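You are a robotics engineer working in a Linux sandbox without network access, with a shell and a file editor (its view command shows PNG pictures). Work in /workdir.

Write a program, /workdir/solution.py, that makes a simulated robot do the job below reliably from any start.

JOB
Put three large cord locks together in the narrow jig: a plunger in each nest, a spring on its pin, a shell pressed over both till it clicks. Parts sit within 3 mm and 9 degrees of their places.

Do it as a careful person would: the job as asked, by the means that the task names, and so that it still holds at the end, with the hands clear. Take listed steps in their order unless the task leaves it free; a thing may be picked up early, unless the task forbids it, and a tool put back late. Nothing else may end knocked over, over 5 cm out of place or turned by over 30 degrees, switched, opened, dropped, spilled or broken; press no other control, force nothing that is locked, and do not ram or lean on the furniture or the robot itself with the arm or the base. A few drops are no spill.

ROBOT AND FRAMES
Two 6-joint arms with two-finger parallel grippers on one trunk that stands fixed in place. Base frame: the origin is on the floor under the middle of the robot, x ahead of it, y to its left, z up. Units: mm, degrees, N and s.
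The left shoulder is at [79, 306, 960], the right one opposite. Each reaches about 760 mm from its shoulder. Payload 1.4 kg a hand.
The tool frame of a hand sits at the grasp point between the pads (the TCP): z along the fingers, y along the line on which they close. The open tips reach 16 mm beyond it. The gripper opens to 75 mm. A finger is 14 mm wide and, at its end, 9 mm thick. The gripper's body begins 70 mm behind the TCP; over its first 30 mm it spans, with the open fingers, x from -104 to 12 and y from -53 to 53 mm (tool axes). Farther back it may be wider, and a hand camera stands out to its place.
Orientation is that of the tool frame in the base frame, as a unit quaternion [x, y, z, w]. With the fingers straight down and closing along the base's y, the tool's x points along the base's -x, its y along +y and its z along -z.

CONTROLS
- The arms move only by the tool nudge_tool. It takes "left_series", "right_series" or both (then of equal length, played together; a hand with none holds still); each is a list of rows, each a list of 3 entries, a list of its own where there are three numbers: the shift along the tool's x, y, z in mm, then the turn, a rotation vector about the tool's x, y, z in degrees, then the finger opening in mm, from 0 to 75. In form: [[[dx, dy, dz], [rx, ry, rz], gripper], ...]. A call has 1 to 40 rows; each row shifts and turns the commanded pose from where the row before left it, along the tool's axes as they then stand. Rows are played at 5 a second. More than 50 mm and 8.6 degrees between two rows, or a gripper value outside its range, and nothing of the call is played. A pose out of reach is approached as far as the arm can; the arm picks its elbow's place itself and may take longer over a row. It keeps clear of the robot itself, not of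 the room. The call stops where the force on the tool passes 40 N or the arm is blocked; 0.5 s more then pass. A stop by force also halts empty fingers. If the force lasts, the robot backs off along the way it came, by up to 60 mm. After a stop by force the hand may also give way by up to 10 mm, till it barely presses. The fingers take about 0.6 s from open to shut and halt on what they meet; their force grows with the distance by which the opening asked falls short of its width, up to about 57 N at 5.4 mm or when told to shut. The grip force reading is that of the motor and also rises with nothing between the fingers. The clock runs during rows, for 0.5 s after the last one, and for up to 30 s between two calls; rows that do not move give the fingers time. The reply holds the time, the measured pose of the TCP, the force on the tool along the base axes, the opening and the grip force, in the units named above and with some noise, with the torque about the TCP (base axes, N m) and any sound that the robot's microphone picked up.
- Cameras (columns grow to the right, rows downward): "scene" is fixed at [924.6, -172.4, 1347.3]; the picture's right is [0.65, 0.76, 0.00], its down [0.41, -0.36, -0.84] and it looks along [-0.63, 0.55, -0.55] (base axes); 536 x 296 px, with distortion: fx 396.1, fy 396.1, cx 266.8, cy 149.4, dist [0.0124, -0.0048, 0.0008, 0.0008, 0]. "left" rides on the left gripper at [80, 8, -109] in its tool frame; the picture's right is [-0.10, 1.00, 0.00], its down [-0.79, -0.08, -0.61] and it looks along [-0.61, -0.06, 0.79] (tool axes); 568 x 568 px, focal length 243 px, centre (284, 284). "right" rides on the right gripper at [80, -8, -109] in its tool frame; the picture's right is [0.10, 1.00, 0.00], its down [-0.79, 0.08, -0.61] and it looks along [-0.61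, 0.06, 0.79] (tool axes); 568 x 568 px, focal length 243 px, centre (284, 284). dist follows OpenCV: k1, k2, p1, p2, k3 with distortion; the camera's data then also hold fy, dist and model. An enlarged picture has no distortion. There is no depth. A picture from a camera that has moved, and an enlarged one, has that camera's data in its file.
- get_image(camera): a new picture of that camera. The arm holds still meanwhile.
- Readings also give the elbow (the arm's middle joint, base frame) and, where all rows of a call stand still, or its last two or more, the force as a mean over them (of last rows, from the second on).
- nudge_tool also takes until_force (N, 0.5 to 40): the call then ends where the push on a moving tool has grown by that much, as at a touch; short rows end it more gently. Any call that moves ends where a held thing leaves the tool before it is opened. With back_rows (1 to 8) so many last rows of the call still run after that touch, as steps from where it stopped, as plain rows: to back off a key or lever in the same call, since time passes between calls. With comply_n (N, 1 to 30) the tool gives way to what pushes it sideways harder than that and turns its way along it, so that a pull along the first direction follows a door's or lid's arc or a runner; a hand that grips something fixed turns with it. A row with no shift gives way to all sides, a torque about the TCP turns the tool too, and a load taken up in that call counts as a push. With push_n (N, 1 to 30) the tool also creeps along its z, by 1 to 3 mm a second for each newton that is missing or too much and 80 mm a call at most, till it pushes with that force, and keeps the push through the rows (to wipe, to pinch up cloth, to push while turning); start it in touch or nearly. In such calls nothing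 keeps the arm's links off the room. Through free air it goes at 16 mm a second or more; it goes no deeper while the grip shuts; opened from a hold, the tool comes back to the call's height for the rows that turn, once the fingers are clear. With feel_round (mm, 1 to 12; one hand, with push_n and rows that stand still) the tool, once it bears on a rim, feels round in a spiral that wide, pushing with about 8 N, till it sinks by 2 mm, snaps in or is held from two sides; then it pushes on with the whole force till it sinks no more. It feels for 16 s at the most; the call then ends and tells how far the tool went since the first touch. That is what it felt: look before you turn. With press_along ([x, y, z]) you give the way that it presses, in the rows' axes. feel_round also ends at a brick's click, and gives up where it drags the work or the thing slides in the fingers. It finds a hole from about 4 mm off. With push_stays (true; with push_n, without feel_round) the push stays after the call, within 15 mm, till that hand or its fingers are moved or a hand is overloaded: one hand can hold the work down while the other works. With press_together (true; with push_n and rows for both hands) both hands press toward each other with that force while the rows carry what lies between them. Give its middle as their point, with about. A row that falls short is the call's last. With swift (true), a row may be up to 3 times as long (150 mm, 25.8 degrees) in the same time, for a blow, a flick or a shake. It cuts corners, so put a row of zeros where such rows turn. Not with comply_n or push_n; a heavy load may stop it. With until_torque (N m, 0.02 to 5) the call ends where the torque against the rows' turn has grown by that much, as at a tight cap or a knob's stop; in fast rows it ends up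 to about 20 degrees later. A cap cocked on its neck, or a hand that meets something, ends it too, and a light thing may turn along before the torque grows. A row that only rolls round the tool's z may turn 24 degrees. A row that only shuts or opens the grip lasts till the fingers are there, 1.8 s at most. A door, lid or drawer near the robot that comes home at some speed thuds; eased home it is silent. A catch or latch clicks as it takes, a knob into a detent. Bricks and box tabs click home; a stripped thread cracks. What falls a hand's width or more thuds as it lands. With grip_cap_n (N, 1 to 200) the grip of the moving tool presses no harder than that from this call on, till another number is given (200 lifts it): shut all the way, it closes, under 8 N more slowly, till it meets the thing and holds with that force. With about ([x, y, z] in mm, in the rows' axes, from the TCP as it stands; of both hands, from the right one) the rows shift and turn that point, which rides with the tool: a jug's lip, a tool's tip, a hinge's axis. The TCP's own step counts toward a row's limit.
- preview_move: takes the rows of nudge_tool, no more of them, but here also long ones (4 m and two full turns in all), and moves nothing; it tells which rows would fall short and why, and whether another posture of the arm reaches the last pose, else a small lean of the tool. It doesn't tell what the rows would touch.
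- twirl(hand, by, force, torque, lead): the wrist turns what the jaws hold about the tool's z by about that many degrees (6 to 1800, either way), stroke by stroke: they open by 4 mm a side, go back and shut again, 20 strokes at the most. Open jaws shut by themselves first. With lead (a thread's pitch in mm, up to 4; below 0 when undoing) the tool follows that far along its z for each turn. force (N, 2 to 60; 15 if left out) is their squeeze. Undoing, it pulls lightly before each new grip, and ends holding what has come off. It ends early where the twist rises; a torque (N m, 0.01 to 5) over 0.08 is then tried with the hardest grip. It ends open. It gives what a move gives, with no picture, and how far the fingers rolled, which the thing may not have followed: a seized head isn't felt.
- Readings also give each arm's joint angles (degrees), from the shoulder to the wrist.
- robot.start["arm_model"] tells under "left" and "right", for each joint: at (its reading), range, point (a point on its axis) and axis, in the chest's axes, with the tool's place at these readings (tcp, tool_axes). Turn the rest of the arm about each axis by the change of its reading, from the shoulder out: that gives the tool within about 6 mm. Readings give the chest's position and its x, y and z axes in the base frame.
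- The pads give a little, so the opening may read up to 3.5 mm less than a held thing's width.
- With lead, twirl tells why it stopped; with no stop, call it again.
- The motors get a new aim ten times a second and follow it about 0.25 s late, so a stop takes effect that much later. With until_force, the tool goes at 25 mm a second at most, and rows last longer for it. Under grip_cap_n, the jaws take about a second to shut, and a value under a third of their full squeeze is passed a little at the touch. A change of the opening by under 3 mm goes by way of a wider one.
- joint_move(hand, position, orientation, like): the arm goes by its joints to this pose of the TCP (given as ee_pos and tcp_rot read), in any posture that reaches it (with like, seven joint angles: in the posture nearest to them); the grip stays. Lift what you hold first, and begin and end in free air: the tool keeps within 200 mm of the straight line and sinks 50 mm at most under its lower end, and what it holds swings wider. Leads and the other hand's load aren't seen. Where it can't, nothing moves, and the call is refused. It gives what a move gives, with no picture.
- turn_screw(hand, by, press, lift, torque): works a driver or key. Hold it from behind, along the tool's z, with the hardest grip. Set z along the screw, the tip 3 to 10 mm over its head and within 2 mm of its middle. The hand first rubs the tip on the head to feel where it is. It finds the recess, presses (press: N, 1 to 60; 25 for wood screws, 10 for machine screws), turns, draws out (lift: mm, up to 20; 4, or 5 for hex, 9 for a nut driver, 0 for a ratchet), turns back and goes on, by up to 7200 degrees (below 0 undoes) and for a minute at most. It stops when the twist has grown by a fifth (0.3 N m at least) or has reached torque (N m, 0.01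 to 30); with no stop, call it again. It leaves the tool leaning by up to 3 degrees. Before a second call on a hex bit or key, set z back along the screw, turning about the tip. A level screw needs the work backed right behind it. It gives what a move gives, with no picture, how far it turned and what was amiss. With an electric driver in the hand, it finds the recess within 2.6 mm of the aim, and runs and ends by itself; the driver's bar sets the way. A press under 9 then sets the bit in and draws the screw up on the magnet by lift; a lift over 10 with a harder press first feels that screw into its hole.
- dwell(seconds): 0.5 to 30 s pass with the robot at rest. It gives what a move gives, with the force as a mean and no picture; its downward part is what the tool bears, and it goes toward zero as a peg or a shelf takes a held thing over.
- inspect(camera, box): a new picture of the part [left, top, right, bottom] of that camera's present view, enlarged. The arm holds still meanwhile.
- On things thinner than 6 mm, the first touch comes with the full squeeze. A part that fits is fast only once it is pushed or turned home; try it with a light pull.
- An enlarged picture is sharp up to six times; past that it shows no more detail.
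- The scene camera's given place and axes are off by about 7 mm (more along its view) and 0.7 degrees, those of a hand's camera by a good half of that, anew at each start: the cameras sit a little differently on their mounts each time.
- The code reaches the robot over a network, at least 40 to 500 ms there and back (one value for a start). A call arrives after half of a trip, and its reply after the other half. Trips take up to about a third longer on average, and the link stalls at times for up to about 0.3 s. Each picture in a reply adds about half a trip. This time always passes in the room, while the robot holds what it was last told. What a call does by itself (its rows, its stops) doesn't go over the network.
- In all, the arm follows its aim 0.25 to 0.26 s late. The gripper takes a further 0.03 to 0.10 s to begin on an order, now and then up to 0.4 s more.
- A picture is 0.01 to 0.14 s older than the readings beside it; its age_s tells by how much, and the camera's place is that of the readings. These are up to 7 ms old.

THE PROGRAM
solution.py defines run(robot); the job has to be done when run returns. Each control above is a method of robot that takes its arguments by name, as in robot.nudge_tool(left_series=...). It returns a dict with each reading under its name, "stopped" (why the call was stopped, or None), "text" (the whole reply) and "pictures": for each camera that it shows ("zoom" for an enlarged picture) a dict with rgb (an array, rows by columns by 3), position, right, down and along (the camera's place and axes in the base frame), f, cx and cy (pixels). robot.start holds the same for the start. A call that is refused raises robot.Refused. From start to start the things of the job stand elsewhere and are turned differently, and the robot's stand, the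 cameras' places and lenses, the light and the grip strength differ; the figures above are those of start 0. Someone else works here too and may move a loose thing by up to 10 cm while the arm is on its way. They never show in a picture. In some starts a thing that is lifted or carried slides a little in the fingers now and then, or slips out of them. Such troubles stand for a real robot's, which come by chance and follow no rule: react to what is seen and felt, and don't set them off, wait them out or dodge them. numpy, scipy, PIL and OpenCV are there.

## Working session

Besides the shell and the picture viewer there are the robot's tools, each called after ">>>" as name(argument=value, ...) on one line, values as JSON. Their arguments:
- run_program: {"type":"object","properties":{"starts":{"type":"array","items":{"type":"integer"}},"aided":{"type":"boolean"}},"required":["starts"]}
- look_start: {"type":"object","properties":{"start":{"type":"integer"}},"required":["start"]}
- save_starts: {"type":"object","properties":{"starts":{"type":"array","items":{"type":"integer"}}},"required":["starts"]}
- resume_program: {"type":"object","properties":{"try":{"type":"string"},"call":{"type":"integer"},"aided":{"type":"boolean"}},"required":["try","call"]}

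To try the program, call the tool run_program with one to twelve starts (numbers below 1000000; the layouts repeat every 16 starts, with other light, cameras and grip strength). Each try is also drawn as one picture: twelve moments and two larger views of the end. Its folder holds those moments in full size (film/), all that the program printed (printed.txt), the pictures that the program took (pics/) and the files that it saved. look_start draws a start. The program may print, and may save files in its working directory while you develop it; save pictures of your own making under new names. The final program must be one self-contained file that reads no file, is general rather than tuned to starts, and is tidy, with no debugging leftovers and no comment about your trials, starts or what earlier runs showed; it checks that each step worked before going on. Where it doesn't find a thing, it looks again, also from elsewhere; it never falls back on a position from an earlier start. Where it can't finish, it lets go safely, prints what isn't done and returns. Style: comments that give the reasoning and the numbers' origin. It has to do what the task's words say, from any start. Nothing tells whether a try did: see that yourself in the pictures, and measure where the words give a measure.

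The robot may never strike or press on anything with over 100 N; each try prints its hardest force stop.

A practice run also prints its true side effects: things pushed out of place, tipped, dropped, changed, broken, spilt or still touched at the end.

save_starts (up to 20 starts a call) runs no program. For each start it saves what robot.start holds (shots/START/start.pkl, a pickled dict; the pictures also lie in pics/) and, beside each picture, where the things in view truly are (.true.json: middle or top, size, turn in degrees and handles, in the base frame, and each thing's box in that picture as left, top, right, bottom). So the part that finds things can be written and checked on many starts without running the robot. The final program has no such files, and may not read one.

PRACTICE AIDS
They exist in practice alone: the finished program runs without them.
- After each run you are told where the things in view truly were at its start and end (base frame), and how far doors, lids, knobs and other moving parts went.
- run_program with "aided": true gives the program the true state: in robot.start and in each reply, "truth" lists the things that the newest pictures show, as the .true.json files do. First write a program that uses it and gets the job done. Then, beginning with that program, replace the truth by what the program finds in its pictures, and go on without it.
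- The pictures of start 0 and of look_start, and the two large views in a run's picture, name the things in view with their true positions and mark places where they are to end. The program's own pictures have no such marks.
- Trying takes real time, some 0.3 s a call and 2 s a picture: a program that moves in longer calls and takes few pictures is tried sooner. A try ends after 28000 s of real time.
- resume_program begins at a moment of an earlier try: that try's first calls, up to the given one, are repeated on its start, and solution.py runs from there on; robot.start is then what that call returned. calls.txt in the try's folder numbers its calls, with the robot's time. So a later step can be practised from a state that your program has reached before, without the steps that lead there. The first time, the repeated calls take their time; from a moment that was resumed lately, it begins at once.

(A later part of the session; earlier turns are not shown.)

```bash
cd /workdir/dev; cat p4_*.py p5_*.py
```

```text
# ----------------------------------------------------------------------------
# Pictures, and the fit of shapes to the edges in them.
# ----------------------------------------------------------------------------
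def spread(mm, deg):
    """Covariance of a pose from its standard deviations."""
    return np.diag(np.r_[np.broadcast_to(mm, 3), np.broadcast_to(deg, 3) * DEG] ** 2)


def round_kernel(radius):
    return cv2.getStructuringElement(cv2.MORPH_ELLIPSE, (2 * max(round(radius), 1) + 1,) * 2)


class Node:
    """A pose, in its parent's frame if it has one, and its covariance (None: it is given)."""

    def __init__(self, T, shape=None, cov=None, parent=None):
        self.shape, self.parent = shape, parent
        self.reset(T, cov)

    def reset(self, T, cov):
        self.local, self.prior, self.cov, self.prior_cov = T, T, cov, cov

    def loosen(self, mm, deg):
        """Take the last fit as the prior of the next, allowing for so much change."""
        self.reset(self.local, self.cov + spread(mm, deg))

    @property
    def T(self):
        return self.local if self.parent is None else self.parent.T @ self.local

    def lineage(self):
        return [self] + ([] if self.parent is None else self.parent.lineage())

    def levers(self, points, pull):
        """For each free node that carries this one: how its six freedoms act on `pull` at the points."""
        for n in self.lineage():
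            if n.cov is not None:
                R = np.eye(3) if n.parent is None else n.parent.T[:3, :3]
                yield n, np.c_[pull @ R, np.cross(points - n.T[:3, 3], pull) @ R]


def hidden(points, eye, things, margin=-0.15):
    result = np.zeros(len(points), bool)
    for thing in things:
        back = inv(thing.T)
        result |= thing.shape.hides(apply(back, points), apply(back, eye), margin)
    return result


class View:
    """One picture. `cam` is the Node of the camera's pose (x right, y down, z along)."""

    def __init__(self, picture, cam=None, blockers=()):
        self.rgb = picture['rgb']
        self.f, self.c = picture['f'], np.array([picture['cx'], picture['cy']]) - 0.5
        self.k1 = picture['dist'][0] if 'dist' in picture else 0.0
        self.size = np.array(self.rgb.shape[1::-1])
        axes = np.c_[picture['right'], picture['down'], picture['along']]
        self.read = pose(Rotation.from_matrix(axes).as_matrix(), picture['position'])
        self.cam = cam or Node(self.read)
        self.blockers = list(blockers)        # nodes that may stand in the way, as the hands do
        self.fields, self.redrawn = {}, {}
        # The square root evens out the grain and brings up the edges of the dark jig.
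        tone = np.sqrt(self.rgb.astype(np.float32) * 255 + 800)
        self.tone, self.grey = cv2.GaussianBlur(tone, (0, 0), 0.7), cv2.GaussianBlur(tone.mean(2), (0, 0), 0.45)

    def frozen(self):
        """This view with the camera taken as given, where it is now."""
        view = copy.copy(self)
        view.cam, view.redrawn = Node(self.cam.T), {}
        return view

    def project(self, points):
        p = apply(inv(self.cam.T), points)
        xy = p[..., :2] / np.maximum(p[..., 2:], 1.0)
        return xy * (1 + self.k1 * (xy ** 2).sum(-1, keepdims=True)) * self.f + self.c

    def rays(self, pixels):
        xy = (np.asarray(pixels, float) - self.c) / self.f
        xy = xy / (1 + self.k1 * (xy ** 2).sum(-1, keepdims=True))
        return unit(np.concatenate([xy, np.ones_like(xy[..., :1])], -1)) @ self.cam.T[:3, :3].T

    def on_level(self, pixels, z):
        eye, d = self.cam.T[:3, 3], self.rays(pixels)
        return eye + d * ((z - eye[2]) / np.minimum(d[..., 2:], -0.02))

    def scale(self, point):
        """Pixels per mm at a point."""
        return self.f / max(apply(inv(self.cam.T), point)[2], 30.0)

    def inside(self, pixels, border=2):
        return ((pixels > border) & (pixels < self.size - 1 - border)).all(-1)

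    def sample(self, image, pixels):
        p = pixels.astype(np.float32)
        return cv2.remap(image, p[..., 0], p[..., 1], cv2.INTER_LINEAR, borderMode=cv2.BORDER_REPLICATE)

    def ripple(self, kernel):
        """Near 1 where light and dark alternate within the kernel, but 0 at a plain edge."""
        depth = (cv2.morphologyEx(self.grey, cv2.MORPH_CLOSE, kernel)
                 - cv2.morphologyEx(self.grey, cv2.MORPH_OPEN, kernel))
        return depth ** 3 / (depth ** 3 + 11.0 ** 3)

    def wires(self, T):
        """This view, redrawn to be bright where wires cross the axis of a spring at T."""
        a, b = self.project(apply(T, [-Z, Z]))
        way, size = round(heading(b - a) / (10 * DEG)) % 18, max(round(self.scale(T[:3, 3])), 2)
        if (way, size) not in self.redrawn:
            # The kernel is 2 mm long, a little more than the pitch.
            end = np.round(size * np.array([np.cos(way * 10 * DEG), np.sin(way * 10 * DEG)])).astype(int)
            kernel = cv2.line(np.zeros((2 * size + 1,) * 2, np.uint8), (size - end).tolist(),
                              (size + end).tolist(), 1)
            patch = cv2.morphologyEx(self.ripple(kernel), cv2.MORPH_CLOSE, round_kernel(0.7 * size))
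            view = self.redrawn[way, size] = copy.copy(self)
            view.tone = np.dstack([cv2.GaussianBlur(patch * 100, (0, 0), 0.5 + 0.12 * size)] * 3)
            view.fields = {}
        return self.redrawn[way, size]

    def edge_field(self, blur):
        """Edge direction (angle doubled, so that both senses agree) times a levelled strength."""
        if blur not in self.fields:
            gx, gy = (cv2.Sobel(self.tone, cv2.CV_32F, *k) / 5.3 for k in ((1, 0), (0, 1)))
            power = (gx * gx + gy * gy).mean(2)
            field = np.dstack([(gx * gx - gy * gy).mean(2), 2 * (gx * gy).mean(2)])
            self.fields[blur] = cv2.GaussianBlur(field / (power + 7.0 ** 2)[..., None], (0, 0), blur)
        return self.fields[blur]

    def agreement(self, pixels, across, blur):
        """How well rows of pixels lie on edges of the picture that have the normals `across`."""
        field = self.sample(self.edge_field(blur), pixels)
        score = (field[..., 0] * (across[..., 0] ** 2 - across[..., 1] ** 2)
                 + field[..., 1] * 2 * across[..., 0] * across[..., 1])
        return (score * self.inside(pixels)).mean(-1)

    def match(self, points, directions, blur):
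        """The same for edge points in space (guess, point, 3) with their directions."""
        uv = self.project(points)
        return self.agreement(uv, unit(self.project(points + directions) - uv)[..., ::-1] * [1, -1], blur)

    def blocked(self, points, others=(), own=None):
        return hidden(points, self.cam.T[:3, 3], [o for o in others if o is not own and o not in self.blockers]) | \
            hidden(points, self.cam.T[:3, 3], [b for b in self.blockers if b is not own], 0.4)

    def lever(self, points, across):
        """How far points move along `across` in the picture, per mm that they move in space."""
        uv = self.project(points)
        return np.stack([((self.project(points + 0.01 * e) - uv) * across).sum(1) * 100 for e in (X, Y, Z)], 1)


class Probe:
    """The picture's edge strength across each visible edge point of a body in a view."""

    def __init__(self, view, body, others, reach, step=5.0, soft=0.0):
        self.view, self.body, self.soft = view, body, soft * view.scale(body.T[:3, 3])
        reach = max(reach, 2.5 * self.soft + 2)
        eye = view.cam.T[:3, 3]
        step = max(step / view.scale(body.T[:3, 3]), 0.25)
        p, d, out = body.shape.samples(apply(inv(body.T), eye), step)
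        p, d, out = apply(body.T, p), d @ body.T[:3, :3].T, out @ body.T[:3, :3].T
        keep = view.inside(view.project(p)) & ((p - eye) @ view.cam.T[:3, 2] > 20)
        self.whole = int(keep.sum())
        keep[keep] = ~view.blocked(p[keep], others, body)
        p, d, out = p[keep], d[keep], out[keep]
        self.n, self.points, self.directions = len(p), p, d
        if self.n < 3:
            self.n = 0
            return
        self.uv = view.project(p)
        along = unit(view.project(p + 0.1 * d) - self.uv)
        self.across = along[:, ::-1] * [1, -1]
        self.lever = pull = view.lever(p, self.across)
        self.offsets = np.arange(-reach, reach + 0.1, 0.5 if reach < 8 else 1.0)
        grid = self.uv[:, None] + self.across[:, None] * self.offsets[None, :, None]
        slope = sum(view.sample(view.tone, grid + s * 0.75 * self.across[:, None] + t * along[:, None]) * s
                    for s in (-1, 1) for t in (-1.5, 0, 1.5)) / 3
        strength = np.linalg.norm(slope, axis=2) / np.sqrt(3)
        side = np.sign(((np.cross(d, unit(p - eye)) * out).sum(1))
                       * (np.cross(d, unit(p - eye)) * pull).sum(1))
        strength[slope.sum(2) * side[:, None] > 0] *= 0.35
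        # Only ridges count, each at its own sub-pixel place.
        left, mid, right = strength[:, :-2], strength[:, 1:-1], strength[:, 2:]
        ridge = (mid >= left) & (mid > right)
        fine = 0.5 * (left - right) / np.minimum(left - 2 * mid + right, -1e-6)
        self.places = self.offsets[1:-1] + np.clip(fine, -0.5, 0.5) * (self.offsets[1] - self.offsets[0])
        # Grain gives slopes of 1 to 2 levels; from about 8 on an edge is certain.
        self.weights = np.where(ridge, mid ** 3 / (mid ** 3 + 6.0 ** 3) * (1 + mid / 60), 0.0)

    def seek(self, span):
        """Pull toward the shift of the whole outline, up to span mm, that suits the picture best."""
        reach = min(span * self.view.scale(self.body.T[:3, 3]), 90)
        step = max(1.5, reach / 22)
        shifts = grid(*[np.arange(-reach, reach + 0.1, step)] * 2)
        pick = np.linspace(0, self.n - 1, min(self.n, 160)).astype(int)
        scores = self.view.agreement(self.uv[pick] + shifts[:, None], self.across[pick], round(step * 0.8))
        # Along a straight edge all shifts score alike: a slight bias keeps the least of them.
        best = shifts[(scores - 0.04 * (shifts ** 2).sum(1) / reach ** 2).argmax()]
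        self.pull = lambda moved, blur: (self.across @ best, np.ones(self.n))

    def pull(self, moved, blur):
        """Per point: where the edge is expected, given the points have moved so, and how surely."""
        w = self.weights * np.exp(-0.5 * ((self.places - moved[:, None]) / max(blur, self.soft)) ** 2)
        total = w.sum(1)
        return (w * self.places).sum(1) / (total + 1e-9), total / (total + 0.25)

    def support(self, blur=1.0):
        """The share of the points that lie on an edge of the picture."""
        return float(np.minimum(self.pull(np.zeros(self.n), blur)[1] * 1.25, 1).mean()) if self.n else 0.0


def free_nodes(pairs):
    return list(dict.fromkeys(n for view, body in pairs for n in view.cam.lineage() + body.lineage()
                              if n.cov is not None))


def remember(nodes):
    """A function that puts these nodes back as they are now."""
    saved = [(n, n.local, n.cov) for n in nodes]

    def restore():
        for n, local, cov in saved:
            n.local, n.cov = local, cov
    return restore


def fit(pairs, others=(), blurs=(4, 2, 1), step=5.0, seek=0.0):
    """Move the free nodes till the shapes lie on the pictures' edges. pairs: (view, body).

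    Each round probes the pictures anew and pulls every edge point toward the ridges within
    about `blur` pixels. With `seek`, a first round looks for the last outline up to so many mm off.
    Returns the last probes, taken at the result.
    """
    bodies = list(dict.fromkeys([b for _, b in pairs] + list(others)))
    nodes = free_nodes(pairs)
    slot = {n: slice(6 * k, 6 * k + 6) for k, n in enumerate(nodes)}
    size = 6 * len(nodes)
    for turn, blur in enumerate(([2] if seek else []) + list(blurs) if nodes else ()):
        probes = [b.shape.probe(v, b, bodies, 2.5 * blur + 2, step) for v, b in pairs]
        if seek and not turn and probes[-1].n:
            probes[-1].seek(seek)
        probes = [p for p in probes if p.n]
        H0, g0, rows = np.zeros((size, size)), np.zeros(size), []
        for n in nodes:
            H0[slot[n], slot[n]] = np.linalg.inv(n.prior_cov)
            g0[slot[n]] = H0[slot[n], slot[n]] @ gap(n.prior, n.local)
        for p in probes:
            rows.append(np.zeros((p.n, size)))
            for n, part in (*p.body.levers(p.points, p.lever), *p.view.cam.levers(p.points, -p.lever)):
                rows[-1][:, slot[n]] += part
        d, H = np.zeros(size), H0
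        for _ in range(8):
            H, g = H0.copy(), g0.copy()
            for p, J in zip(probes, rows):
                target, sure = p.pull(J @ d, blur)
                # Neighbouring points share their errors: each counts as good to 2 pixels only.
                JW = J.T * (sure / max(2.0, blur, p.soft) ** 2)
                H += JW @ J
                g += JW @ target
            d = np.linalg.solve(H, g)
        cov = np.linalg.inv(H)
        for n in nodes:
            n.local, n.cov = nudged(n.local, d[slot[n]]), cov[slot[n], slot[n]]
    return [b.shape.probe(v, b, bodies, 4, step) for v, b in pairs]


def observe(sights, others=(), least=0.55):
    """Fit one (view, body, seek) after the other, keeping only those that the pictures bear out.

    Right fits have a support of 0.7 or more, wrong ones 0.5 or less.
    Returns each one's support, 0 if it was not kept, or None if too little of it is in sight.
    """
    others = [*others, *(body for _, body, _ in sights)]
    kept, before, result = [], [], []
    for view, body, seek in sights:
        if Probe(view, body, others, 2).n < 10:
            result.append(None)
            continue
        pairs = kept + [(view, body)]
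        restore = remember(free_nodes(pairs))
        after = [p.support() for p in fit(pairs, others, seek=seek)]
        if after[-1] >= least and all(new > old - 0.12 for new, old in zip(after, before)):
            kept, before = pairs, after
            result.append(after[-1])
        else:
            restore()
            result.append(0.0)
    return result


def peaks(guesses, scores, apart, count):
    """Indices of the best guesses that differ from each other by more than `apart`."""
    chosen, open_ = [], np.ones(len(scores), bool)
    while len(chosen) < count and open_.any():
        k = int(np.where(open_, scores, -np.inf).argmax())
        chosen.append(k)
        open_ &= (np.abs(guesses - guesses[k]) > apart).any(1)
    return chosen


def grid(*axes):
    return np.stack(np.meshgrid(*axes, indexing='ij'), -1).reshape(-1, len(axes))


def mean_support(probes):
    return sum(p.support() * p.n for p in probes) / max(sum(p.n for p in probes), 1)


def register(view, mover, bodies, wide_deg, others=(), tries=3):
    """Fit `mover`, which carries the camera, to bodies of known pose if it may be off by so many degrees."""
    start, eye = mover.local, view.cam.T[:3, 3]
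    probes = [Probe(view, b, [*bodies, *others], 2, 8.0) for b in bodies]
    if sum(p.n for p in probes) < 20:
        return 0.0
    points, directions = (np.concatenate([getattr(p, k) for p in probes]) for k in ('points', 'directions'))
    pick = np.linspace(0, len(points) - 1, 200).astype(int)
    step = max(3.0 / view.f, wide_deg * DEG / 14)
    pans = np.arange(-wide_deg * DEG, wide_deg * DEG + step / 2, step)
    sight = unit(points.mean(0) - eye)
    side = unit(np.cross(sight, view.cam.T[:3, 0]))
    turns = grid(pans, pans, np.linspace(-1, 1, 7) * wide_deg * DEG) @ [side, np.cross(sight, side), sight]
    R = Rotation.from_rotvec(turns).as_matrix()
    scores = view.match((points[pick] - eye) @ R + eye, directions[pick] @ R, round(step * view.f * 0.8))
    results = []
    for k in peaks(turns, scores, 2.5 * step, tries):
        mover.local = screw(turns[k], eye, 1.0) @ start
        support = mean_support(fit([(view, b) for b in bodies], others, (6, 4, 2, 1), 7.0))
        results.append((support, mover.local, mover.cov))
    support, mover.local, mover.cov = max(results, key=lambda r: r[0])
    return support


# ----------------------------------------------------------------------------
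# Arm kinematics.
# ----------------------------------------------------------------------------
JOINTS = [0, 1, 3, 4, 5, 6]                   # the third of the seven readings is no joint


def read_pose(reply, hand):
    return pose(Rotation.from_quat(reply[hand + '_tcp_rot']).as_matrix(), reply[hand + '_ee_pos'])


class Chain:
    """An arm: base turn, three parallel pitch joints, then two wrist joints whose axes meet."""

    def __init__(self, start, hand):
        model = start['arm_model'][hand]
        chest = pose(Rotation.from_matrix(np.array(start['chest axes']).T).as_matrix(),
                     start['chest position'])
        at = np.array(model['at'])[JOINTS] * DEG
        axes = unit(np.array(model['axis'])[JOINTS]) @ chest[:3, :3].T
        points = apply(chest, np.array(model['point'])[JOINTS])
        self.limits = np.array(model['range'])[JOINTS] * DEG
        # Undo the readings to get the axes at zero.
        undo = np.eye(4)
        self.axes, self.points = np.zeros((6, 3)), np.zeros((6, 3))
        for k in range(6):
            self.axes[k], self.points[k] = undo[:3, :3] @ axes[k], apply(undo, points[k])
            undo = screw(self.axes[k], self.points[k], -at[k]) @ undo
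        tool = pose(Rotation.from_matrix(np.array(model['tool_axes']).T).as_matrix(), model['tcp'])
        self.tool = undo @ chest @ tool
        # The wrist's centre, and the arm's plane at zero with (out, up) as its coordinates.
        self.wrist = self.points[4] + self.axes[4] * ((self.points[5] - self.points[4]) @ self.axes[4])
        self.out = unit(np.cross(self.axes[1], Z))
        self.flat = [complex((p - self.points[0]) @ self.out, p[2])
                     for p in (*self.points[1:4], self.wrist)]

    def links(self, q):
        frames = [np.eye(4)]
        for k in range(6):
            frames.append(frames[-1] @ screw(self.axes[k], self.points[k], q[k]))
        return frames

    def forward(self, q):
        return self.links(q)[6] @ self.tool

    def jacobian(self, q):
        """The tool's shift and turn (base axes) per radian of each joint."""
        frames = self.links(q)
        tcp = (frames[6] @ self.tool)[:3, 3]
        axes = np.array([F[:3, :3] @ a for F, a in zip(frames, self.axes)])
        points = np.array([apply(F, p) for F, p in zip(frames, self.points)])
        return np.c_[np.cross(axes, tcp - points), axes].T

    def skeleton(self, q):
        """Shoulder, elbow, forearm's end and wrist centre for joint angles (..., 6)."""
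        pitch = np.cumsum(q[..., 1:4], -1)
        flat = self.flat[0] + np.cumsum(np.diff(self.flat) * np.exp(-1j * pitch), -1)
        flat = np.concatenate([np.full_like(flat[..., :1], self.flat[0]), flat], -1)
        way = heading(self.out) + q[..., :1] * np.sign(self.axes[0, 2])
        return np.stack([self.points[0, 0] + flat.real * np.cos(way),
                         self.points[0, 1] + flat.real * np.sin(way), flat.imag], -1)

    def inverse(self, T):
        """Joint angles (elbow up) for tool poses (..., 4, 4), and their least distance from a limit.

        That distance is negative out of reach.
        """
        D = np.asarray(T) @ inv(self.tool)
        wrist = D[..., :3, :3] @ self.wrist + D[..., :3, 3]
        dx, dy = wrist[..., 0] - self.points[0, 0], wrist[..., 1] - self.points[0, 1]
        turn = np.angle((dx + 1j * dy) * np.exp(-1j * heading(self.out)))
        c, s = np.cos(turn)[..., None], np.sin(turn)[..., None]
        out = c * self.out + s * np.cross(Z, self.out)
        side = np.cross(Z, out)
        roll_axis = D[..., :3, :3] @ self.axes[5]
        # At zero the roll axis lies along the pitch axis: the fifth angle is the one between them.
        start = self.axes[5] @ self.axes[1]
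        q5 = np.arccos(np.clip((roll_axis * side).sum(-1) * np.sign(start), -1, 1))
        bend_axis = unit(np.cross(side * np.sign(start), roll_axis))
        bend0 = complex(self.axes[4] @ self.out, self.axes[4, 2])
        pitch = -np.angle(((bend_axis * out).sum(-1) + 1j * bend_axis[..., 2]) / bend0)
        turned = D[..., :3, :3] @ self.axes[4]
        q6 = np.arctan2((np.cross(bend_axis, turned) * roll_axis).sum(-1), (bend_axis * turned).sum(-1))
        shoulder, elbow, fore, centre = self.flat
        span = np.hypot(dx, dy) + 1j * wrist[..., 2] - (centre - fore) * np.exp(-1j * pitch) - shoulder
        a, b, d = abs(elbow - shoulder), abs(fore - elbow), np.abs(span)
        cos_bend = (d * d - a * a - b * b) / (2 * a * b)
        bend = np.arccos(np.clip(cos_bend, -1, 1))
        upper = np.angle(span) + np.arctan2(b * np.sin(bend), a + b * np.cos(bend))
        q2 = np.angle(elbow - shoulder) - upper
        q3 = np.angle(fore - elbow) - (upper - bend) - q2
        q = np.stack([turn * np.sign(self.axes[0, 2]), q2, q3, pitch - q2 - q3, q5, q6], -1)
        q = (q + np.pi) % (2 * np.pi) - np.pi
        room = np.minimum(q - self.limits[:, 0], self.limits[:, 1] - q).min(-1)
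        return q, np.where(cos_bend > 1, (a + b - d) / a - 0.04, room)
```

```bash
cd /workdir/dev; cat p6_*.py p7_*.py
```

```text
# ----------------------------------------------------------------------------
# Cameras and arms.
# ----------------------------------------------------------------------------
# How far an aim must lead its joint to get it moving, from the lag after plain moves.
FRICTION = np.array([0.1, 0.33, 0.0, 0.45, 0.35, 0.4]) * DEG
# N mm per radian that a joint's motor gives for lagging behind its aim, from presses on the jig.
STIFFNESS = np.array([200, 200, 200, 50, 50, 50]) * 1e3


LINK_BALL = np.r_[box(28, 28, 28), 48 * np.eye(3), -48 * np.eye(3)]


class Camera:
    def __init__(self, robot, name, node):
        self.robot, self.name, self.node = robot, name, node
        self.whole = View(robot.start['pictures'][name], node)
        self.blockers = []

    def look(self, point=None, radius=0.0):
        """A new picture, enlarged till it just holds a ball round the point."""
        size = self.whole.size
        zoom = 0 if point is None else min(size.min() / (2 * radius * self.whole.scale(point)), 6)
        if zoom < 1.15:
            return View(self.robot.get_image(camera=self.name)['pictures'][self.name], self.node, self.blockers)
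        half = size / zoom / 2
        middle = np.clip(self.whole.project(point), half, size - half)
        return View(self.enlarged(np.r_[middle - half, middle + half].round()), self.node, self.blockers)

    def enlarged(self, frame):
        return self.robot.inspect(camera=self.name, box=[int(v) for v in frame])['pictures']['zoom']

    def scan(self, points, fineness):
        """Enlarged pictures, joined into one, that show these points at up to so many pixels per mm."""
        size, uv = self.whole.size, self.whole.project(points)
        tile = np.round(size / np.clip(fineness / self.whole.scale(points.mean(0)), 1.5, 6))
        # Neighbours overlap by two pixels, as the whole picture is slightly distorted.
        cells = np.unique((uv - uv.min(0)) // (tile - 2), axis=0)
        corners = np.unique(np.clip(np.floor(uv.min(0)) + cells * (tile - 2), 0, size - tile), axis=0)
        pictures = [self.enlarged(np.r_[corner, corner + tile]) for corner in corners]
        first = pictures[0]
        places = np.round([[first['cx'] - p['cx'], first['cy'] - p['cy']] for p in pictures]).astype(int)
        places -= places.min(0)
        height, width = first['rgb'].shape[:2]
        rgb = np.empty((*(places.max(0)[::-1] + (height, width)), 3), np.uint8)
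        rgb[:] = np.median(np.concatenate([p['rgb'][::8, ::8] for p in pictures]), (0, 1))
        for (u, v), p in zip(places, pictures):
            rgb[v:v + height, u:u + width] = p['rgb']
        return View(dict(first, rgb=rgb, cx=first['cx'] + places[0, 0], cy=first['cy'] + places[0, 1]),
                    self.node, self.blockers)


class ReadingError:
    """Learns how the tool's true pose differs from its reading: a Gaussian process.

    The sizes come from comparing readings with pictures of the jig: most of the error is a
    constant offset of each joint, a little changes with posture, and about a millimetre is
    backlash, which holds only till the arm has moved on by a centimetre or so.
    """

    def __init__(self, chain):
        self.chain, self.places, self.infos, self.pulls = chain, [], [], []
        self.solver = None

    def place(self, q, travel):
        T, J = self.chain.forward(q), self.chain.jacobian(q)
        turn_only, frame, tool = J.copy(), np.eye(6), np.kron(np.eye(2), T[:3, :3])
        turn_only[:3], frame[:3, 3:] = 0, -skew(T[:3, 3] - [500, 0, TABLE])
        steady = np.c_[J * 1.6 * DEG, turn_only * 0.5 * DEG, frame @ spread(10, 0.7) ** 0.5,
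                       tool @ spread(1.5, 0.15) ** 0.5]
        return q, travel, steady, np.c_[J * 0.07 * DEG, spread(0.5, 0.03) ** 0.5]

    @staticmethod
    def kernel(a, b):
        (qa, sa, fa, ga), (qb, sb, fb, gb) = ([np.array(v) for v in zip(*p)] for p in (a, b))
        alike = np.exp(-0.5 * ((qa[:, None] - qb[None]) ** 2).sum(2) / (32 * DEG) ** 2)
        recent = np.exp(-np.abs(sa[:, None] - sb[None]) / 12)
        return (np.vstack(fa) @ np.vstack(fb).T + np.kron(alike, spread(0.9, 0.2))
                + np.kron(recent, np.ones((6, 6))) * (np.vstack(ga) @ np.vstack(gb).T))

    def add(self, q, travel, info, pull):
        if self.places and travel - self.places[-1][1] < 0.5:
            self.infos[-1], self.pulls[-1] = self.infos[-1] + info, self.pulls[-1] + pull
        else:
            # The first fixes are wide pictures of the jig and stay; of the rest the oldest go.
            for series, item in ((self.places, self.place(q, travel)), (self.infos, info), (self.pulls, pull)):
                series[:] = series[:8] + series[8:][-50:] + [item]
        self.solver = None

    def predict(self, q, travel):
        here = [self.place(q, travel)]
        prior = self.kernel(here, here)
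        if not self.places:
            return np.zeros(6), prior
        if self.solver is None:
            info = block_diag(*self.infos)
            self.solver = np.linalg.solve(np.eye(len(info)) + info @ self.kernel(self.places, self.places),
                                          np.c_[np.concatenate(self.pulls), info])
        k = self.kernel(here, self.places)
        cov = prior - k @ self.solver[:, 1:] @ k.T
        return k @ self.solver[:, 0], (cov + cov.T) / 2 + spread(0.1, 0.02)


class Arm:
    """One arm. `tool` is the node of its true pose; the camera and the fingers hang on it."""

    def __init__(self, robot, hand):
        self.robot, self.hand, self.chain = robot, hand, Chain(robot.start, hand)
        self.error = ReadingError(self.chain)
        self.read = self.aim = read_pose(robot.start, hand)
        self.travel, self.sag = 0.0, np.zeros(6)
        self.width = self.opening = min(robot.start[hand + '_width'], 75)
        self.given_mount = inv(self.read) @ View(robot.start['pictures'][hand]).read
        self.tool = Node(self.read)
        self.body = Node(np.eye(4), hand_shape(self.width), parent=self.tool)
        self.camera = Camera(robot, hand, Node(self.given_mount, parent=self.tool))
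        self.limbs = Node(np.eye(4))
        self.sync(self.read)

    def sync(self, read):
        """Take a new reading, after learning from any fit of the tool since the last one."""
        tool = self.tool
        if tool.cov is not tool.prior_cov:
            after, before = np.linalg.inv(tool.cov), np.linalg.inv(tool.prior_cov)
            self.error.add(self.q, self.travel, after - before,
                           after @ gap(tool.local, self.read) - before @ gap(tool.prior, self.read))
        moved = gap(read, self.read)
        self.travel += max(norm(moved[:3]) + 60 * norm(moved[3:]) - 0.4, 0)
        self.read, self.q = read, self.chain.inverse(read)[0]
        self.offset, cov = self.error.predict(self.q, self.travel)
        tool.reset(nudged(read, self.offset), cov)
        self.limbs.shape = Shape()
        bones = self.chain.skeleton(self.q)
        for a, b in zip(bones, bones[1:]):
            self.limbs.shape.solid(np.r_[a + LINK_BALL, b + LINK_BALL], edges=False)

    def calibrate(self):
        """Find the camera's true place on the hand from how it sees the fingers, open and nearly shut."""
        mount, tool = self.camera.node, self.tool
        mount.reset(self.given_mount, spread(4, 0.5))
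        tool.reset(tool.local, None)
        wide = View(self.robot.start['pictures'][self.hand], mount), Node(np.eye(4), finger_shape(self.width),
                                                                         parent=tool)
        fit([wide], blurs=(6, 4, 2, 1), step=3, seek=10)
        self.grip(14, 4)
        close = self.look(self.tool.T[:3, 3], 36), Node(np.eye(4), finger_shape(self.width), parent=tool)
        close[0].blockers = []
        tool.reset(tool.local, None)
        fit([wide, close], blurs=(4, 2, 1, 1), step=3, seek=3)
        mount.reset(mount.local, None)
        self.sync(self.read)

    def look(self, point=None, radius=0.0):
        view = self.camera.look(point, radius)
        self.sync(view.read @ inv(self.given_mount))
        return view

    def joints(self, goal):
        """The joint readings at which the tool truly has this pose."""
        q = self.chain.inverse(nudged(goal, -self.offset))[0]
        far = norm(gap(goal, self.tool.T)[:3])
        return self.chain.inverse(nudged(goal, -self.error.predict(q, self.travel + far)[0]))[0]

    def play(self, aims, **options):
        """Send the aims as rows. Returns why the arm was stopped, or None."""
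        self.heard = ''
        for first in range(0, len(aims), 40):
            rows = []
            for aim in aims[first:first + 40]:
                step, self.aim = inv(self.aim) @ aim, aim
                rows.append([step[:3, 3].tolist(), (rotvec(step[:3, :3]) / DEG).tolist(), self.opening])
            reply = self.robot.nudge_tool(**{self.hand + '_series': rows}, **options)
            self.reply, self.heard = reply, self.heard + reply['text']
            self.width = reply[self.hand + '_width']
            self.body.shape = hand_shape(self.width)
            self.sync(read_pose(reply, self.hand))
            if reply['stopped']:
                self.aim = self.read
                return reply['stopped']
        return None

    def follow(self, path, force=None, rest=1, **options):
        """Go through joint readings, one a row, each aim leading by the joint's friction.

        With `force`, the aims lead further, by what makes the tool push with that force.
        """
        lead = np.clip(self.chain.inverse(self.aim)[0] - self.q - self.sag, -FRICTION, FRICTION)
        aims, first, last = [self.aim], self.q, self.q
        for k, q in enumerate(path):
            lead = np.where(np.abs(q - last) > 1e-5, np.sign(q - last) * FRICTION, lead)
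            push = 0 if force is None else self.chain.jacobian(q)[:3].T @ force[k] / STIFFNESS
            aim, last = self.chain.forward(q + self.sag + lead + push), q
            step = gap(aim, aims[-1])
            pieces = int(max(norm(step[:3]) / 48, norm(step[3:]) / (8.4 * DEG))) + 1
            aims += [nudged(aims[-1], step * (i + 1) / pieces) for i in range(pieces)]
        stopped = self.play(aims[1:] + aims[-1:] * rest, **options)
        if not stopped and force is None:
            # What is left of the lag after a real move is sag, which changes slowly with posture.
            left = np.clip(last - self.q, -0.6 * DEG, 0.6 * DEG)
            self.sag += 0.6 * left * (np.abs(last - first) > 0.6 * DEG)
        return stopped

    def line(self, start, goal, pace):
        """Joint readings along a straight line between true poses, `pace` mm a row."""
        a, b = self.chain.forward(start), self.chain.forward(self.joints(goal))
        step = gap(b, a)
        count = int(max(norm(step[:3]) / pace, norm(step[3:]) / (6 * DEG))) + 1
        return list(self.chain.inverse(np.array([nudged(a, step * (k + 1) / count) for k in range(count)]))[0])

    def go(self, goal, pace=8.0, **options):
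        return self.follow(self.line(self.q, goal, pace), **options)

    def trim(self, goal, pace=3.0):
        """A fine move. Wrist joints that would have to turn less than their slack stay as they are."""
        J, want = self.chain.jacobian(self.q), self.joints(goal) - self.q
        still = (np.abs(want) < 0.35 * DEG) & (np.arange(6) >= 3)
        want[:3] += np.linalg.solve(J[:3, :3], J[:3] @ (want * still))
        want[still] = 0
        count = int(norm(J[:3] @ want) / pace) + 1
        return self.follow([self.q + want * (k + 1) / count for k in range(count)])

    def grip(self, opening, rows=2):
        self.opening = float(opening)
        return self.play([self.aim] * rows)


# ----------------------------------------------------------------------------
# Keeping clear of things.
# ----------------------------------------------------------------------------
def prism(T, x, y, z, pad=0.0):
    """The planes of a box that is carried down to the floor: what clears it may rise straight up."""
    planes = [[1, 0, 0, -x[1]], [-1, 0, 0, x[0]], [0, 1, 0, -y[1]], [0, -1, 0, y[0]], [0, 0, 1, -z[1]]]
    return (np.array(planes) - [0, 0, 0, pad]) @ inv(T)


def prism_round(node, pad=0.0):
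    """The upright prism that holds a node's shape, turned like its flattest axis."""
    axes = node.T[:3, :3].T
    frame = pose(rot(Z * heading(axes[np.abs(axes[:, 2]).argmin()])), node.T[:3, 3])
    corners = apply(inv(frame) @ node.T, node.shape.corners)
    return prism(frame, *np.c_[corners.min(0), corners.max(0)], pad)


def outside(planes, points):
    return (np.asarray(points) @ planes[:, :3].T + planes[:, 3]).max(-1)


def leaflet_prism(T, pad):
    planes = [[1, 0, 0, -210], [-1, 0, 0, -210], [0, -0.867, 0.498, -83.7], [0, 0.988, 0.155, -95.3], [0, 0, 1, -265]]
    return (np.array(planes) - [0, 0, 0, pad]) @ inv(T)


def cluster(points, radii):
    """Balls, with the middle and the radius of one that holds them all."""
    points = np.asarray(points, float)
    middle = (points.min(0) + points.max(0)) / 2
    return points, np.broadcast_to(radii, len(points)), middle, (np.linalg.norm(points - middle, axis=1) + radii).max()


@functools.cache
def hand_balls(width, play=0.0):
    """The hand as clusters of balls, fingertips first, as each finger opens by `play` from a width.

    The eyes guide only the fingertips, so farther back the radii grow by what 1.5 degrees would make.
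    """
    groups = []
    for stations in ((16, 14, 11.5, 9, 6, 3), (0, -4, -8, -11.3, -17), (-24, -31, -38, -44, -50)):
        points = []
        for z in stations:
            back, front, inner, outer = (np.interp(z, FINGER[:, 0], FINGER[:, k]) for k in range(1, 5))
            sides = width / 2 + np.unique([inner, inner + play, outer + play])
            points.append(grid(np.linspace(back, front, 3 if z > 5 else 5), np.r_[sides, -sides], [z]))
        groups.append(np.concatenate(points))
    for x in ((-104, -90, -75), (-60, -46, -32), (-17, -3, 12)):
        groups.append(np.r_[grid(x, np.linspace(-53, 53, 9), [-70]), grid(x[::2], [-53, 0, 53], [-100])])
    return [cluster(p, 0.026 * np.maximum(np.linalg.norm(p - FINGER_TIP * Z, axis=1) - 8, 0)) for p in groups] + [
        cluster([[80, 8, -109], [80, -8, -109], [55, 0, -112], [30, 0, -115]], [21, 21, 17, 17]),
        cluster([[-44, 0, z] for z in (-120, -150, -180)], 46)]


class Space:
    """The room's obstacles as convex prisms. Floors are those that fingertips may come close to."""

    def __init__(self, floors, others):
        self.floors, self.planes = len(floors), np.array([*floors, *others])

    def gaps(self, points):
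        """(..., 3) -> (..., obstacle): distance from each, a little low near its edges."""
        return functools.reduce(np.maximum, (points @ p[:, :3].T + p[:, 3] for p in self.planes.transpose(1, 0, 2)))

    def hand(self, tools, clusters, enough=8.0):
        """For tool poses (n, 4, 4): how far the fingertips stay off the floors, and all else off all.

        Distances beyond `enough` are given as that.
        """
        least = np.full((2, len(tools)), float(enough))
        for k, (points, radii, middle, reach) in enumerate(clusters):
            i, j = np.nonzero(self.gaps(tools[:, :3, :3] @ middle + tools[:, :3, 3]) < reach + enough)
            planes = self.planes[j] @ tools[i]
            gaps = functools.reduce(np.maximum, (p[:, :3] @ points.T + p[:, 3:] for p in planes.transpose(1, 0, 2)))
            np.minimum.at(least, (((j >= self.floors) | (k > 0)).astype(int), i), (gaps - radii).min(1))
        return least

    def links(self, chain, q):
        """How far the forearm and the wrist stay off all, for joint angles (n, 6)."""
        _, elbow, fore, wrist = np.moveaxis(chain.skeleton(q), 1, 0)
        return self.gaps(np.array([elbow, (elbow + fore) / 2, (elbow + 3 * fore) / 4, fore, wrist])).min((0, 2)) - 55


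# Out of the way of the other arm and of the scene camera: drawn in, raised and turned outward.
PARKED = {'left': np.array([-50, -10, 95, 78, 90, 0]) * DEG, 'right': np.array([50, -10, 95, 78, 90, 0]) * DEG}


def joint_line(chain, a, b, pace):
    """Joint angles evenly from a to b, so that the tool goes about `pace` mm a row."""
    far = norm(chain.forward(a)[:3, 3] - chain.forward(b)[:3, 3])
    count = int(max(far / pace, np.abs(b - a).max() / (0.2 * pace * DEG))) + 1
    return a + (b - a) * np.linspace(0, 1, count + 1)[1:, None]


def route(arm, goal, space, load=None, pace=30.0):
    """Joint readings that take the arm to the readings `goal`: up, across and down, as low as is safe."""
    chain = arm.chain
    balls = hand_balls(round(max(arm.width, arm.opening)))
    if load is not None:
        balls = balls + [cluster(apply(load.local, box(*load.kind.half)), 1.0)]

    def raised(q, z):
        T = chain.forward(q)
        rise = max(z - T[2, 3], 0)
        steps = np.linspace(0, rise, int(rise / (0.6 * pace)) + 2)
        path, room = chain.inverse(np.array([shift(0, 0, s) @ T for s in steps]))
        return path[:max(int(np.cumprod(room > 2 * DEG).sum()), 1)]

    def clearance(path):
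        tools = np.array([nudged(chain.forward(q), arm.offset) for q in path])
        return min(space.hand(tools, balls, 15).min(), space.links(chain, path).min())

    best = None
    for z in TABLE + np.array([45, 60, 80, 105, 140, 190, 250]):
        up, down = raised(arm.q, z), raised(goal, z)[::-1]
        drawn_in = [np.r_[q[0], PARKED[arm.hand][1:]] for q in (up[-1], down[0])]
        for stops in [[]] + ([drawn_in[:1], drawn_in[1:], drawn_in] if z > TABLE + 100 else []):
            corners = [up[-1], *stops, down[0]]
            room = min(clearance(np.r_[[a], joint_line(chain, a, b, 10)]) for a, b in zip(corners, corners[1:]))
            # Corners are cut by a few mm on the move, so the arm rests for a row at each.
            across = [q for a, b in zip(corners, corners[1:]) for q in (a, *joint_line(chain, a, b, pace))]
            path = [*up[1:], *across, *down]
            if room >= 12:
                return path
            if best is None or room > best[0]:
                best = room, path
    return best[1] if best[0] > 3 else None
```

```bash
cd /workdir/dev; cat p8_*.py p90_*.py
```

```text
# ----------------------------------------------------------------------------
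# Finding the board and the jig.
# ----------------------------------------------------------------------------
def colours(rgb):
    """Soft masks: the green mat, the brown board and the dark grey of the jig."""
    r, g, b = (cv2.GaussianBlur(rgb.astype(np.float32), (0, 0), 0.7) + 5).transpose(2, 0, 1)
    light = (r + g + b) / 3
    green = np.clip(((g - r) / light - 0.10) / 0.12, 0, 1)
    brown = np.clip(((r - g) / light - 0.08) / 0.10, 0, 1) * np.clip(((g - b) / light + 0.02) / 0.08, 0, 1)
    grey = (np.clip((0.30 - (np.abs(g - r) + np.abs(g - b)) / light) / 0.12, 0, 1)
            * np.clip((170 - light) / 40, 0, 1))
    return green, brown, grey


def slab_guesses(view, inner, outer, z, half, count):
    """Poses on the table of a rectangle, z high, that has the colour `inner` with `outer` round it."""
    cell, reach = 5.0, 130
    steps = np.arange(-reach, reach + 1) * cell
    guesses, scores = [], []
    size = (2 * np.round(np.array(half) / cell) + 1).astype(int)
    for yaw in np.arange(0, 180, 4) * DEG:
        # Squares round the middle of the arms' common reach, along the rectangle's own axes.
        points = apply(pose(rot(Z * yaw), [450, 0, z]), grid(steps, steps, [0.0])).reshape(len(steps), -1, 3)
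        uv = view.project(points)
        a, b = (view.sample(m, uv) * view.inside(uv) for m in (inner, outer))
        within, around = ([cv2.boxFilter(m, -1, tuple(int(n) for n in s[::-1]), normalize=False) for m in (a, b)]
                          for s in (size, size + 6))
        rim = np.prod(size + 6) - np.prod(size)
        score = within[0] / np.prod(size) + (0.5 * (around[1] - within[1]) - (around[0] - within[0])) / rim
        for i, j in zip(*np.nonzero((score == cv2.dilate(score, np.ones((9, 9)))) & (score > 0.3))):
            guesses.append([*points[i, j, :2], yaw / DEG * 2])
            scores.append(score[i, j])
    if not guesses:
        return []
    guesses = np.array(guesses)
    return [pose(rot(Z * guesses[k, 2] / 2 * DEG), [*guesses[k, :2], 0])
            for k in peaks(guesses, np.array(scores), 30, count)]


def on_level(T, shape, mm=15.0, deg=8.0):
    """A node that is free to slide and turn on the level where it stands."""
    return Node(T, shape, spread([mm, mm, 0.01], [0.01, 0.01, deg]))


def slide_fit(views, body, span, span_deg, others=()):
    """Search round a body's pose on its level with the cameras held still, then fit it."""
    probes = [p for p in (Probe(v, body, others, 2, 3.0) for v in views) if p.n >= 20]
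    if not probes:
        return 0.0
    centre = body.T[:3, 3]
    step = max(1.5 / probes[0].view.scale(centre), span / 12)
    moves = grid(*[np.arange(-span, span + 0.1, step)] * 2, np.linspace(-span_deg, span_deg, 13) * DEG)
    R = Rotation.from_rotvec(moves[:, 2:] * Z).as_matrix().transpose(0, 2, 1)
    scores = 0
    for p in probes:
        pick = np.linspace(0, p.n - 1, 120).astype(int)
        scores = scores + p.view.match((p.points[pick] - centre) @ R + centre + (moves * [1, 1, 0])[:, None],
                                       p.directions[pick] @ R, max(1, round(0.7 * step * p.view.scale(centre))))
    start, results = body.T, []
    pairs = [(p.view.frozen(), body) for p in probes]
    for k in peaks(moves * [1, 1, 100], scores, 2.5 * step, 3):
        body.reset(nudged(start, np.r_[moves[k, :2], 0, 0, 0, moves[k, 2]]), body.prior_cov)
        results.append((mean_support(fit(pairs, others, (2.5, 1.5, 1), 4.0)), body.local))
    support, T = max(results, key=lambda r: r[0])
    body.reset(T, body.prior_cov)
    return support


def find_leaflet(view, jig):
    """The leaflet stands somewhere behind the jig, facing it."""
    found = []
    for x, y in grid([-30, 30], [140, 200, 260]):
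        leaflet = on_level(jig @ shift(x, y, 0), LEAFLET, 30, 15)
        found.append((slide_fit([view], leaflet, 36, 24), leaflet))
    return max(found, key=lambda f: f[0])


# ----------------------------------------------------------------------------
# Finding the parts.
# ----------------------------------------------------------------------------
class Part(Node):
    def __init__(self, kind, T, cov, parent=None):
        super().__init__(T, kind.shape, cov, parent)
        self.kind = kind
        self.nest = None                      # its number, once the part is in its place
        self.doubt = 0.0                      # a cost that lets other parts go first


def lying_spread(kind, R, mm, deg):
    """How a resting part may differ from a guess: only an upright shell can rock, in its own plane."""
    cov = spread([mm, mm, 0.3], [0.5, 0.5, deg])
    if kind is SHELL and abs(R[2, 1]) < 0.5:
        cov[3:, 3:] += np.outer(R[:, 1], R[:, 1]) * (6 * DEG) ** 2
    return cov


def whiteness(view):
    """Soft mask of white plastic. The mat is low in red and the board in blue."""
    if 'white' not in view.fields:
        level = cv2.GaussianBlur(view.rgb[..., ::2].min(2).astype(np.float32), (0, 0), 1)
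        mat = colours(view.rgb)[0] > 0.5
        usual = np.median(level[mat]) if mat.mean() > 0.03 else 70
        view.fields['white'] = np.clip((level - 1.15 * usual - 15) / 30, 0, 1)
    return view.fields['white']


def coverage(view, part, mask, others):
    """The mean of a mask over the part's visible bulk, and in a band round its outline."""
    points = apply(part.T, part.shape.corners[:, None] * np.array([0.45, 0.8])[:, None]).reshape(-1, 3)
    points = points[view.inside(view.project(points)) & ~view.blocked(points, others, part)]
    if len(points) < 12:
        return 0.0, 0.0
    hull = cv2.convexHull(view.project(apply(part.T, part.shape.corners)).astype(np.float32))[:, 0]
    band = hull + unit(hull - hull.mean(0)) * 3 * view.scale(part.T[:3, 3])
    return tuple(float(view.sample(mask, p[None]).mean()) for p in (view.project(points), band))


def judge(view, part, others):
    """How well a view bears a part out: as a share, and as mm of edge seen beyond what chance gives.

    The share is None if the view shows too little of the part.
    """
    probe = part.shape.probe(view, part, others, 4, 3.0)
    if probe.n < max(0.3 * probe.whole, 10) or not view.inside(view.project(apply(part.T, part.shape.corners))).all():
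        return None, 0.0
    scale = view.scale(part.T[:3, 3])
    if part.kind is SPRING:
        inside, around = coverage(view, part, probe.view.tone[..., 0] / 100, others)
        share = probe.support() * np.clip((inside - around) / 0.45, 0, 1)
    else:
        share = probe.support(max(1.0, 0.17 * scale)) * min(coverage(view, part, whiteness(view), others)[0] / 0.2, 1)
    return share, (share - 0.55) * probe.n * max(3.0 / scale, 0.25)


def guess_poses(view, pixel, kind):
    """Slide a kind's outline round a pixel in all its resting poses: the best (score, turn, pixel)."""
    eye, spot = view.cam.T[:3, 3], view.on_level(pixel, TABLE + 12)
    reach = max(0.8 * kind.half.max(), 9) * view.scale(spot)
    step = max(reach / 13, 1.5)
    shifts, guesses = grid(*[np.arange(-reach, reach, step)] * 2), []
    for rest, span in kind.rests:
        yaws, scores, middles = np.arange(0, span, 12 * DEG), [], []
        for yaw in yaws:
            T = pose(rot(Z * yaw) @ rest, spot)
            points, directions, _ = kind.shape.samples(apply(inv(T), eye), kind.half.max() / 6)
            points = apply(T, points)
            uv = view.project(points)
            across = unit(view.project(points + directions @ T[:3, :3].T) - uv)[:, ::-1] * [1, -1]
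            seen = view.wires(T) if kind is SPRING else view
            score = seen.agreement(uv + shifts[:, None], across, max(round(0.7 * step), 1))
            scores.append(score.max())
            middles.append(pixel + shifts[score.argmax()])
        guesses += [(scores[k], rot(Z * yaws[k]) @ rest, middles[k])
                    for k in peaks(yaws[:, None], np.array(scores), 30 * DEG, 4 if span > 4 else 2)]
    return [g for g in guesses if g[0] > 0.65 * max(g[0] for g in guesses)]


def identify(views, pixel, kinds, levels, others):
    """The part of these kinds that best explains the views round a pixel of the first, or None.

    levels(point, margin) gives the heights of the surfaces that a part may stand on near a point.
    """
    view, best, most = views[0], None, -5.0
    spot = view.on_level(pixel, TABLE + 12)
    blurs = np.array([1.2, 0.7, 0.4]) * np.clip(view.scale(spot), 2.5, 4)
    guesses = [(kind, *guess) for kind in kinds for guess in guess_poses(view, pixel, kind)]
    for kind, score, R, middle in guesses:
        for level in levels(spot, 18) if score > 0.5 * max(g[1] for g in guesses) else ():
            T = pose(R, view.on_level(middle, level + kind.height(R)))
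            if level not in levels(T[:3, 3], 3):
                continue
            part = Part(kind, T, lying_spread(kind, R, 3, 10))
            pairs = [(v, part) for v in views]
            restore = remember(n for n in free_nodes(pairs) if n is not part)
            fit(pairs, others, blurs, 3.0)
            shares, lengths = zip(*(judge(v, part, others) for v in views))
            restore()
            # Most parts stand upright: it takes 6 mm more of edge to believe otherwise.
            evidence = sum(lengths) - 6 * (R[2, 2] < 0.5)
            if (shares[0] or 0) > 0.66 and evidence > most:
                best, most, part.doubt = part, evidence, 12 * max(0.9 - shares[0], 0)
                part.share = shares
    return best


def find_parts(view, allowed, levels, known, furniture):
    """The parts in a view beside the known ones. allowed(points) tells where on the table they may be."""
    view, found = view.frozen(), []
    scale = view.scale(view.on_level(view.size / 2, TABLE))
    white = cv2.morphologyEx(whiteness(view), cv2.MORPH_OPEN, round_kernel(2 * scale))
    wiry = view.ripple(round_kernel(0.9 * scale)) * (1 - cv2.dilate(white, round_kernel(1.5 * scale)))
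    for mask, size, kinds in ((white, 4, (PLUNGER, SHELL)), (wiry, 2, (SPRING,))):
        mask = cv2.GaussianBlur(mask, (0, 0), size * scale)
        pixels = np.argwhere(mask[::3, ::3] > 0.3)[:, ::-1] * 3
        spots = view.on_level(pixels, TABLE + 1)
        keep = allowed(spots)
        keep[keep] = ~view.blocked(spots[keep])
        pixels = pixels[keep]

        def unexplained(part):
            hull = cv2.convexHull(view.project(apply(part.T, part.shape.corners)).astype(np.float32))
            return np.array([cv2.pointPolygonTest(hull, p, True) < -2.5 * scale for p in pixels.tolist()], bool)

        for part in (*known, *found):
            pixels = pixels[unexplained(part)]
        for _ in range(30):
            if not len(pixels):
                break
            pixel = pixels[mask[pixels[:, 1], pixels[:, 0]].argmax()]
            part = identify([view], pixel, kinds, levels, [*furniture, *known, *found])
            pixels = pixels[np.linalg.norm(pixels - pixel, axis=1) > 3.5 * size * scale]
            # What is mostly hidden behind another part may only have borrowed that one's edges.
            if part and allowed(part.T[None, :3, 3])[0] and not any(
                    p.shape.hides(apply(inv(p.T) @ part.T, part.shape.corners), apply(inv(p.T), view.cam.T[:3, 3]),
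                                  1.0).mean() > 0.5 or norm(part.T[:3, 3] - p.T[:3, 3]) < 7 for p in (*known, *found)):
                found.append(part)
                pixels = pixels[unexplained(part)]
            elif DEBUG: DEBUG.append(pixel)
    return found

DEBUG = []

# ----------------------------------------------------------------------------
# Choosing grasps.
# ----------------------------------------------------------------------------
PLAY = 3.0                                    # between each open finger and the part, at the least
REGRASP = 4.0                                 # the cost of setting a part down on the way
BARE_HAND = hand_shape(10)


@functools.cache
def grasps(kind):
    """All the ways to hold a kind: the tool's poses in the part's frame, the widths, and costs."""
    found, thin = [], X if kind is SPRING else Y
    for axis, aim, cost in kind.grips:
        for turn in np.arange(0, 360, 3) * DEG:
            along = rot(axis * turn) @ (X if axis[2] else Z)
            R = np.c_[np.cross(axis, along), axis, along]
            width = 2 * kind.half @ np.abs(axis)
            found.append((pose(R, aim - along * (FINGER_TIP - kind.bite)), width, cost))
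            # A part that lies flat is taken with a corner of the pads, which just touches the table.
            down = thin * np.sign(along @ thin)
            if along @ down > 0.5 and abs(axis @ thin) < 0.5:
                corner = np.array([np.clip(40 * R[:, 0] @ down, -5.5, 5.5), 0, FINGER_TIP])
                lowest = max(down @ R @ [side, 0, FINGER_TIP] for side in (-5.6, 5.6))
                depth = kind.half @ np.abs(thin) - 0.1
                origin = aim - R @ (corner * [0.5, 0, 1] - 0.8 * depth * Z)
                found.append((pose(R, origin + down * (depth - lowest - origin @ down)), width, cost + 0.6))
    return tuple(np.array(column) for column in zip(*found))


def ramp(value, free, worst, cost):
    """No cost at `free`, growing to `cost` at `worst`, and not allowed beyond."""
    share = np.maximum((value - free) / (worst - free), 0)
    return np.where(share > 1, np.inf, cost * share ** 2)


def grasp_costs(arm, kind, T, space, eye):
    """For each grasp of a part at T: what it costs this arm, and the best tool pose for it."""
    keys, widths, plain = grasps(kind)
    tools = (T @ kind.twins)[:, None] @ keys
    costs = (ramp(np.abs(tools[..., 2, 1]), 0.12, 0.6, 20) + ramp(tools[..., 2, 2], -0.75, -0.3, 2) + plain)
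    if kind is SPRING:
        costs[(T @ kind.twins)[:, 2, 2] < -0.5] = np.inf
    # A typical posture tells how the readings will be off there.
    out = unit((T[:3, 3] - arm.chain.points[0]) * [1, 1, 0])
    typical = arm.chain.inverse(pose(np.c_[-out, np.cross(Z, out), -Z] @ rot(-0.4 * Y), T[:3, 3]))[0]
    offset = arm.error.predict(typical, arm.travel + 100)[0]
    live = np.nonzero(costs < np.inf)
    for rise in (40, 0):
        read = tools[live]
        read[:, :3, :3] = rot(-offset[3:]) @ read[:, :3, :3]
        read[:, :3, 3] += rise * Z - offset[:3]
        q, room = arm.chain.inverse(read)
        # With the elbow bent by less than 30 degrees the force reading runs wild.
        costs[live] += ramp(room / DEG, 15, 3, 1.5) + ramp(q[:, 2] / DEG, 50, 30, 1.5)
        keep = costs[live] < np.inf
        live, q = tuple(i[keep] for i in live), q[keep]
    if len(q):
        tool = tools[live]
        extra = ramp(space.links(arm.chain, q), 30, 5, 3)
        for width in np.unique(widths[live[1]]):
            same = widths[live[1]] == width
            floor, rest = space.hand(tool[same], hand_balls(width, PLAY))
            extra[same] += ramp(floor, 1.5, -0.4, 0.7) + ramp(rest, 7, 0.5, 4)
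        # The hand's camera sees best from 55 degrees off the plumb line. The scene camera should
        # see the fingertips too, and from another side.
        sight = tool[:, :3, :3] @ unit([80, 0, -125])
        toward = unit(eye - T[:3, 3])
        extra += ((np.arccos(sight[:, 2]) / DEG - 52) / 35) ** 2 + 6 * np.maximum(sight @ toward - 0.75, 0)
        eyes = ((eye - tool[:, :3, 3])[:, None] @ tool[:, :3, :3])[:, 0]
        bones = arm.chain.skeleton(q)[:, 1:] - T[:3, 3]
        bones = np.concatenate([bones, (bones[:, 1:] + bones[:, :-1]) / 2], 1)
        extra += 2.0 * (BARE_HAND.hides(eyes, np.array([0, 0, FINGER_TIP + 4]), 1.0)
                        | (np.linalg.norm(np.cross(bones, toward), axis=2).min(1) < 60))
        costs[live] += extra
    twin = costs.argmin(0)
    return costs.min(0), tools[twin, np.arange(len(keys))]


class Transfer:
    """One carry: who takes which part how, and where to."""

    def __init__(self, cost, arm, part, key, target, final):
        self.cost, self.arm, self.part, self.key, self.target, self.final = cost, arm, part, key, target, final


class Planner:
    """Plans how to bring a part to a seat, if need be by way of one or two free spots on the mat."""

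    def __init__(self, bench, kind, nest):
        self.bench, self.kind, self.seat = bench, kind, bench.seat(kind, nest)
        self.last = self.costs(self.seat @ shift(kind.drop * Z), bench.space(nest=nest))

    def costs(self, T, space):
        eye = self.bench.scene.node.T[:3, 3]
        return np.concatenate([grasp_costs(arm, self.kind, T, space, eye)[0] for arm in self.bench.arms])

    def detours(self):
        """The stops, what each grasp costs at each, and what is left to do from each."""
        space, stops, table = self.bench.space(), [], []
        for spot in self.bench.free_spots():
            for rest, span in self.kind.rests:
                for yaw in np.arange(0, span, 22.5 * DEG):
                    stops.append(pose(rot(Z * yaw) @ rest, spot + Z * self.kind.height(rest)))
                    table.append(self.costs(stops[-1], space) + (rest[2, 2] < 0.5))
        table = np.array(table).reshape(-1, len(self.last))
        left = (table + self.last).min(1) + REGRASP
        holding = (table + left[:, None]).min(0, initial=np.inf)
        return stops, table, np.minimum(left, (table + holding).min(1) + REGRASP)

    def first_transfer(self, parts):
        best, count = None, len(grasps(self.kind)[0])
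        firsts = [self.costs(part.T, self.bench.space(without=[part])) + part.doubt for part in parts]
        for direct in (True, False):
            if not direct and best and best.cost < 2 * REGRASP + self.last.min():
                break
            stops, table, left = ([self.seat], self.last[None], np.zeros(1)) if direct else self.detours
            for part, first in zip(parts, firsts):
                total = first + table + left[:, None]
                if total.min(initial=np.inf) < (best.cost if best else np.inf):
                    stop, key = np.unravel_index(total.argmin(), total.shape)
                    best = Transfer(total.min(), self.bench.arms[key // count], part, key % count, stops[stop], direct)
        return best
```

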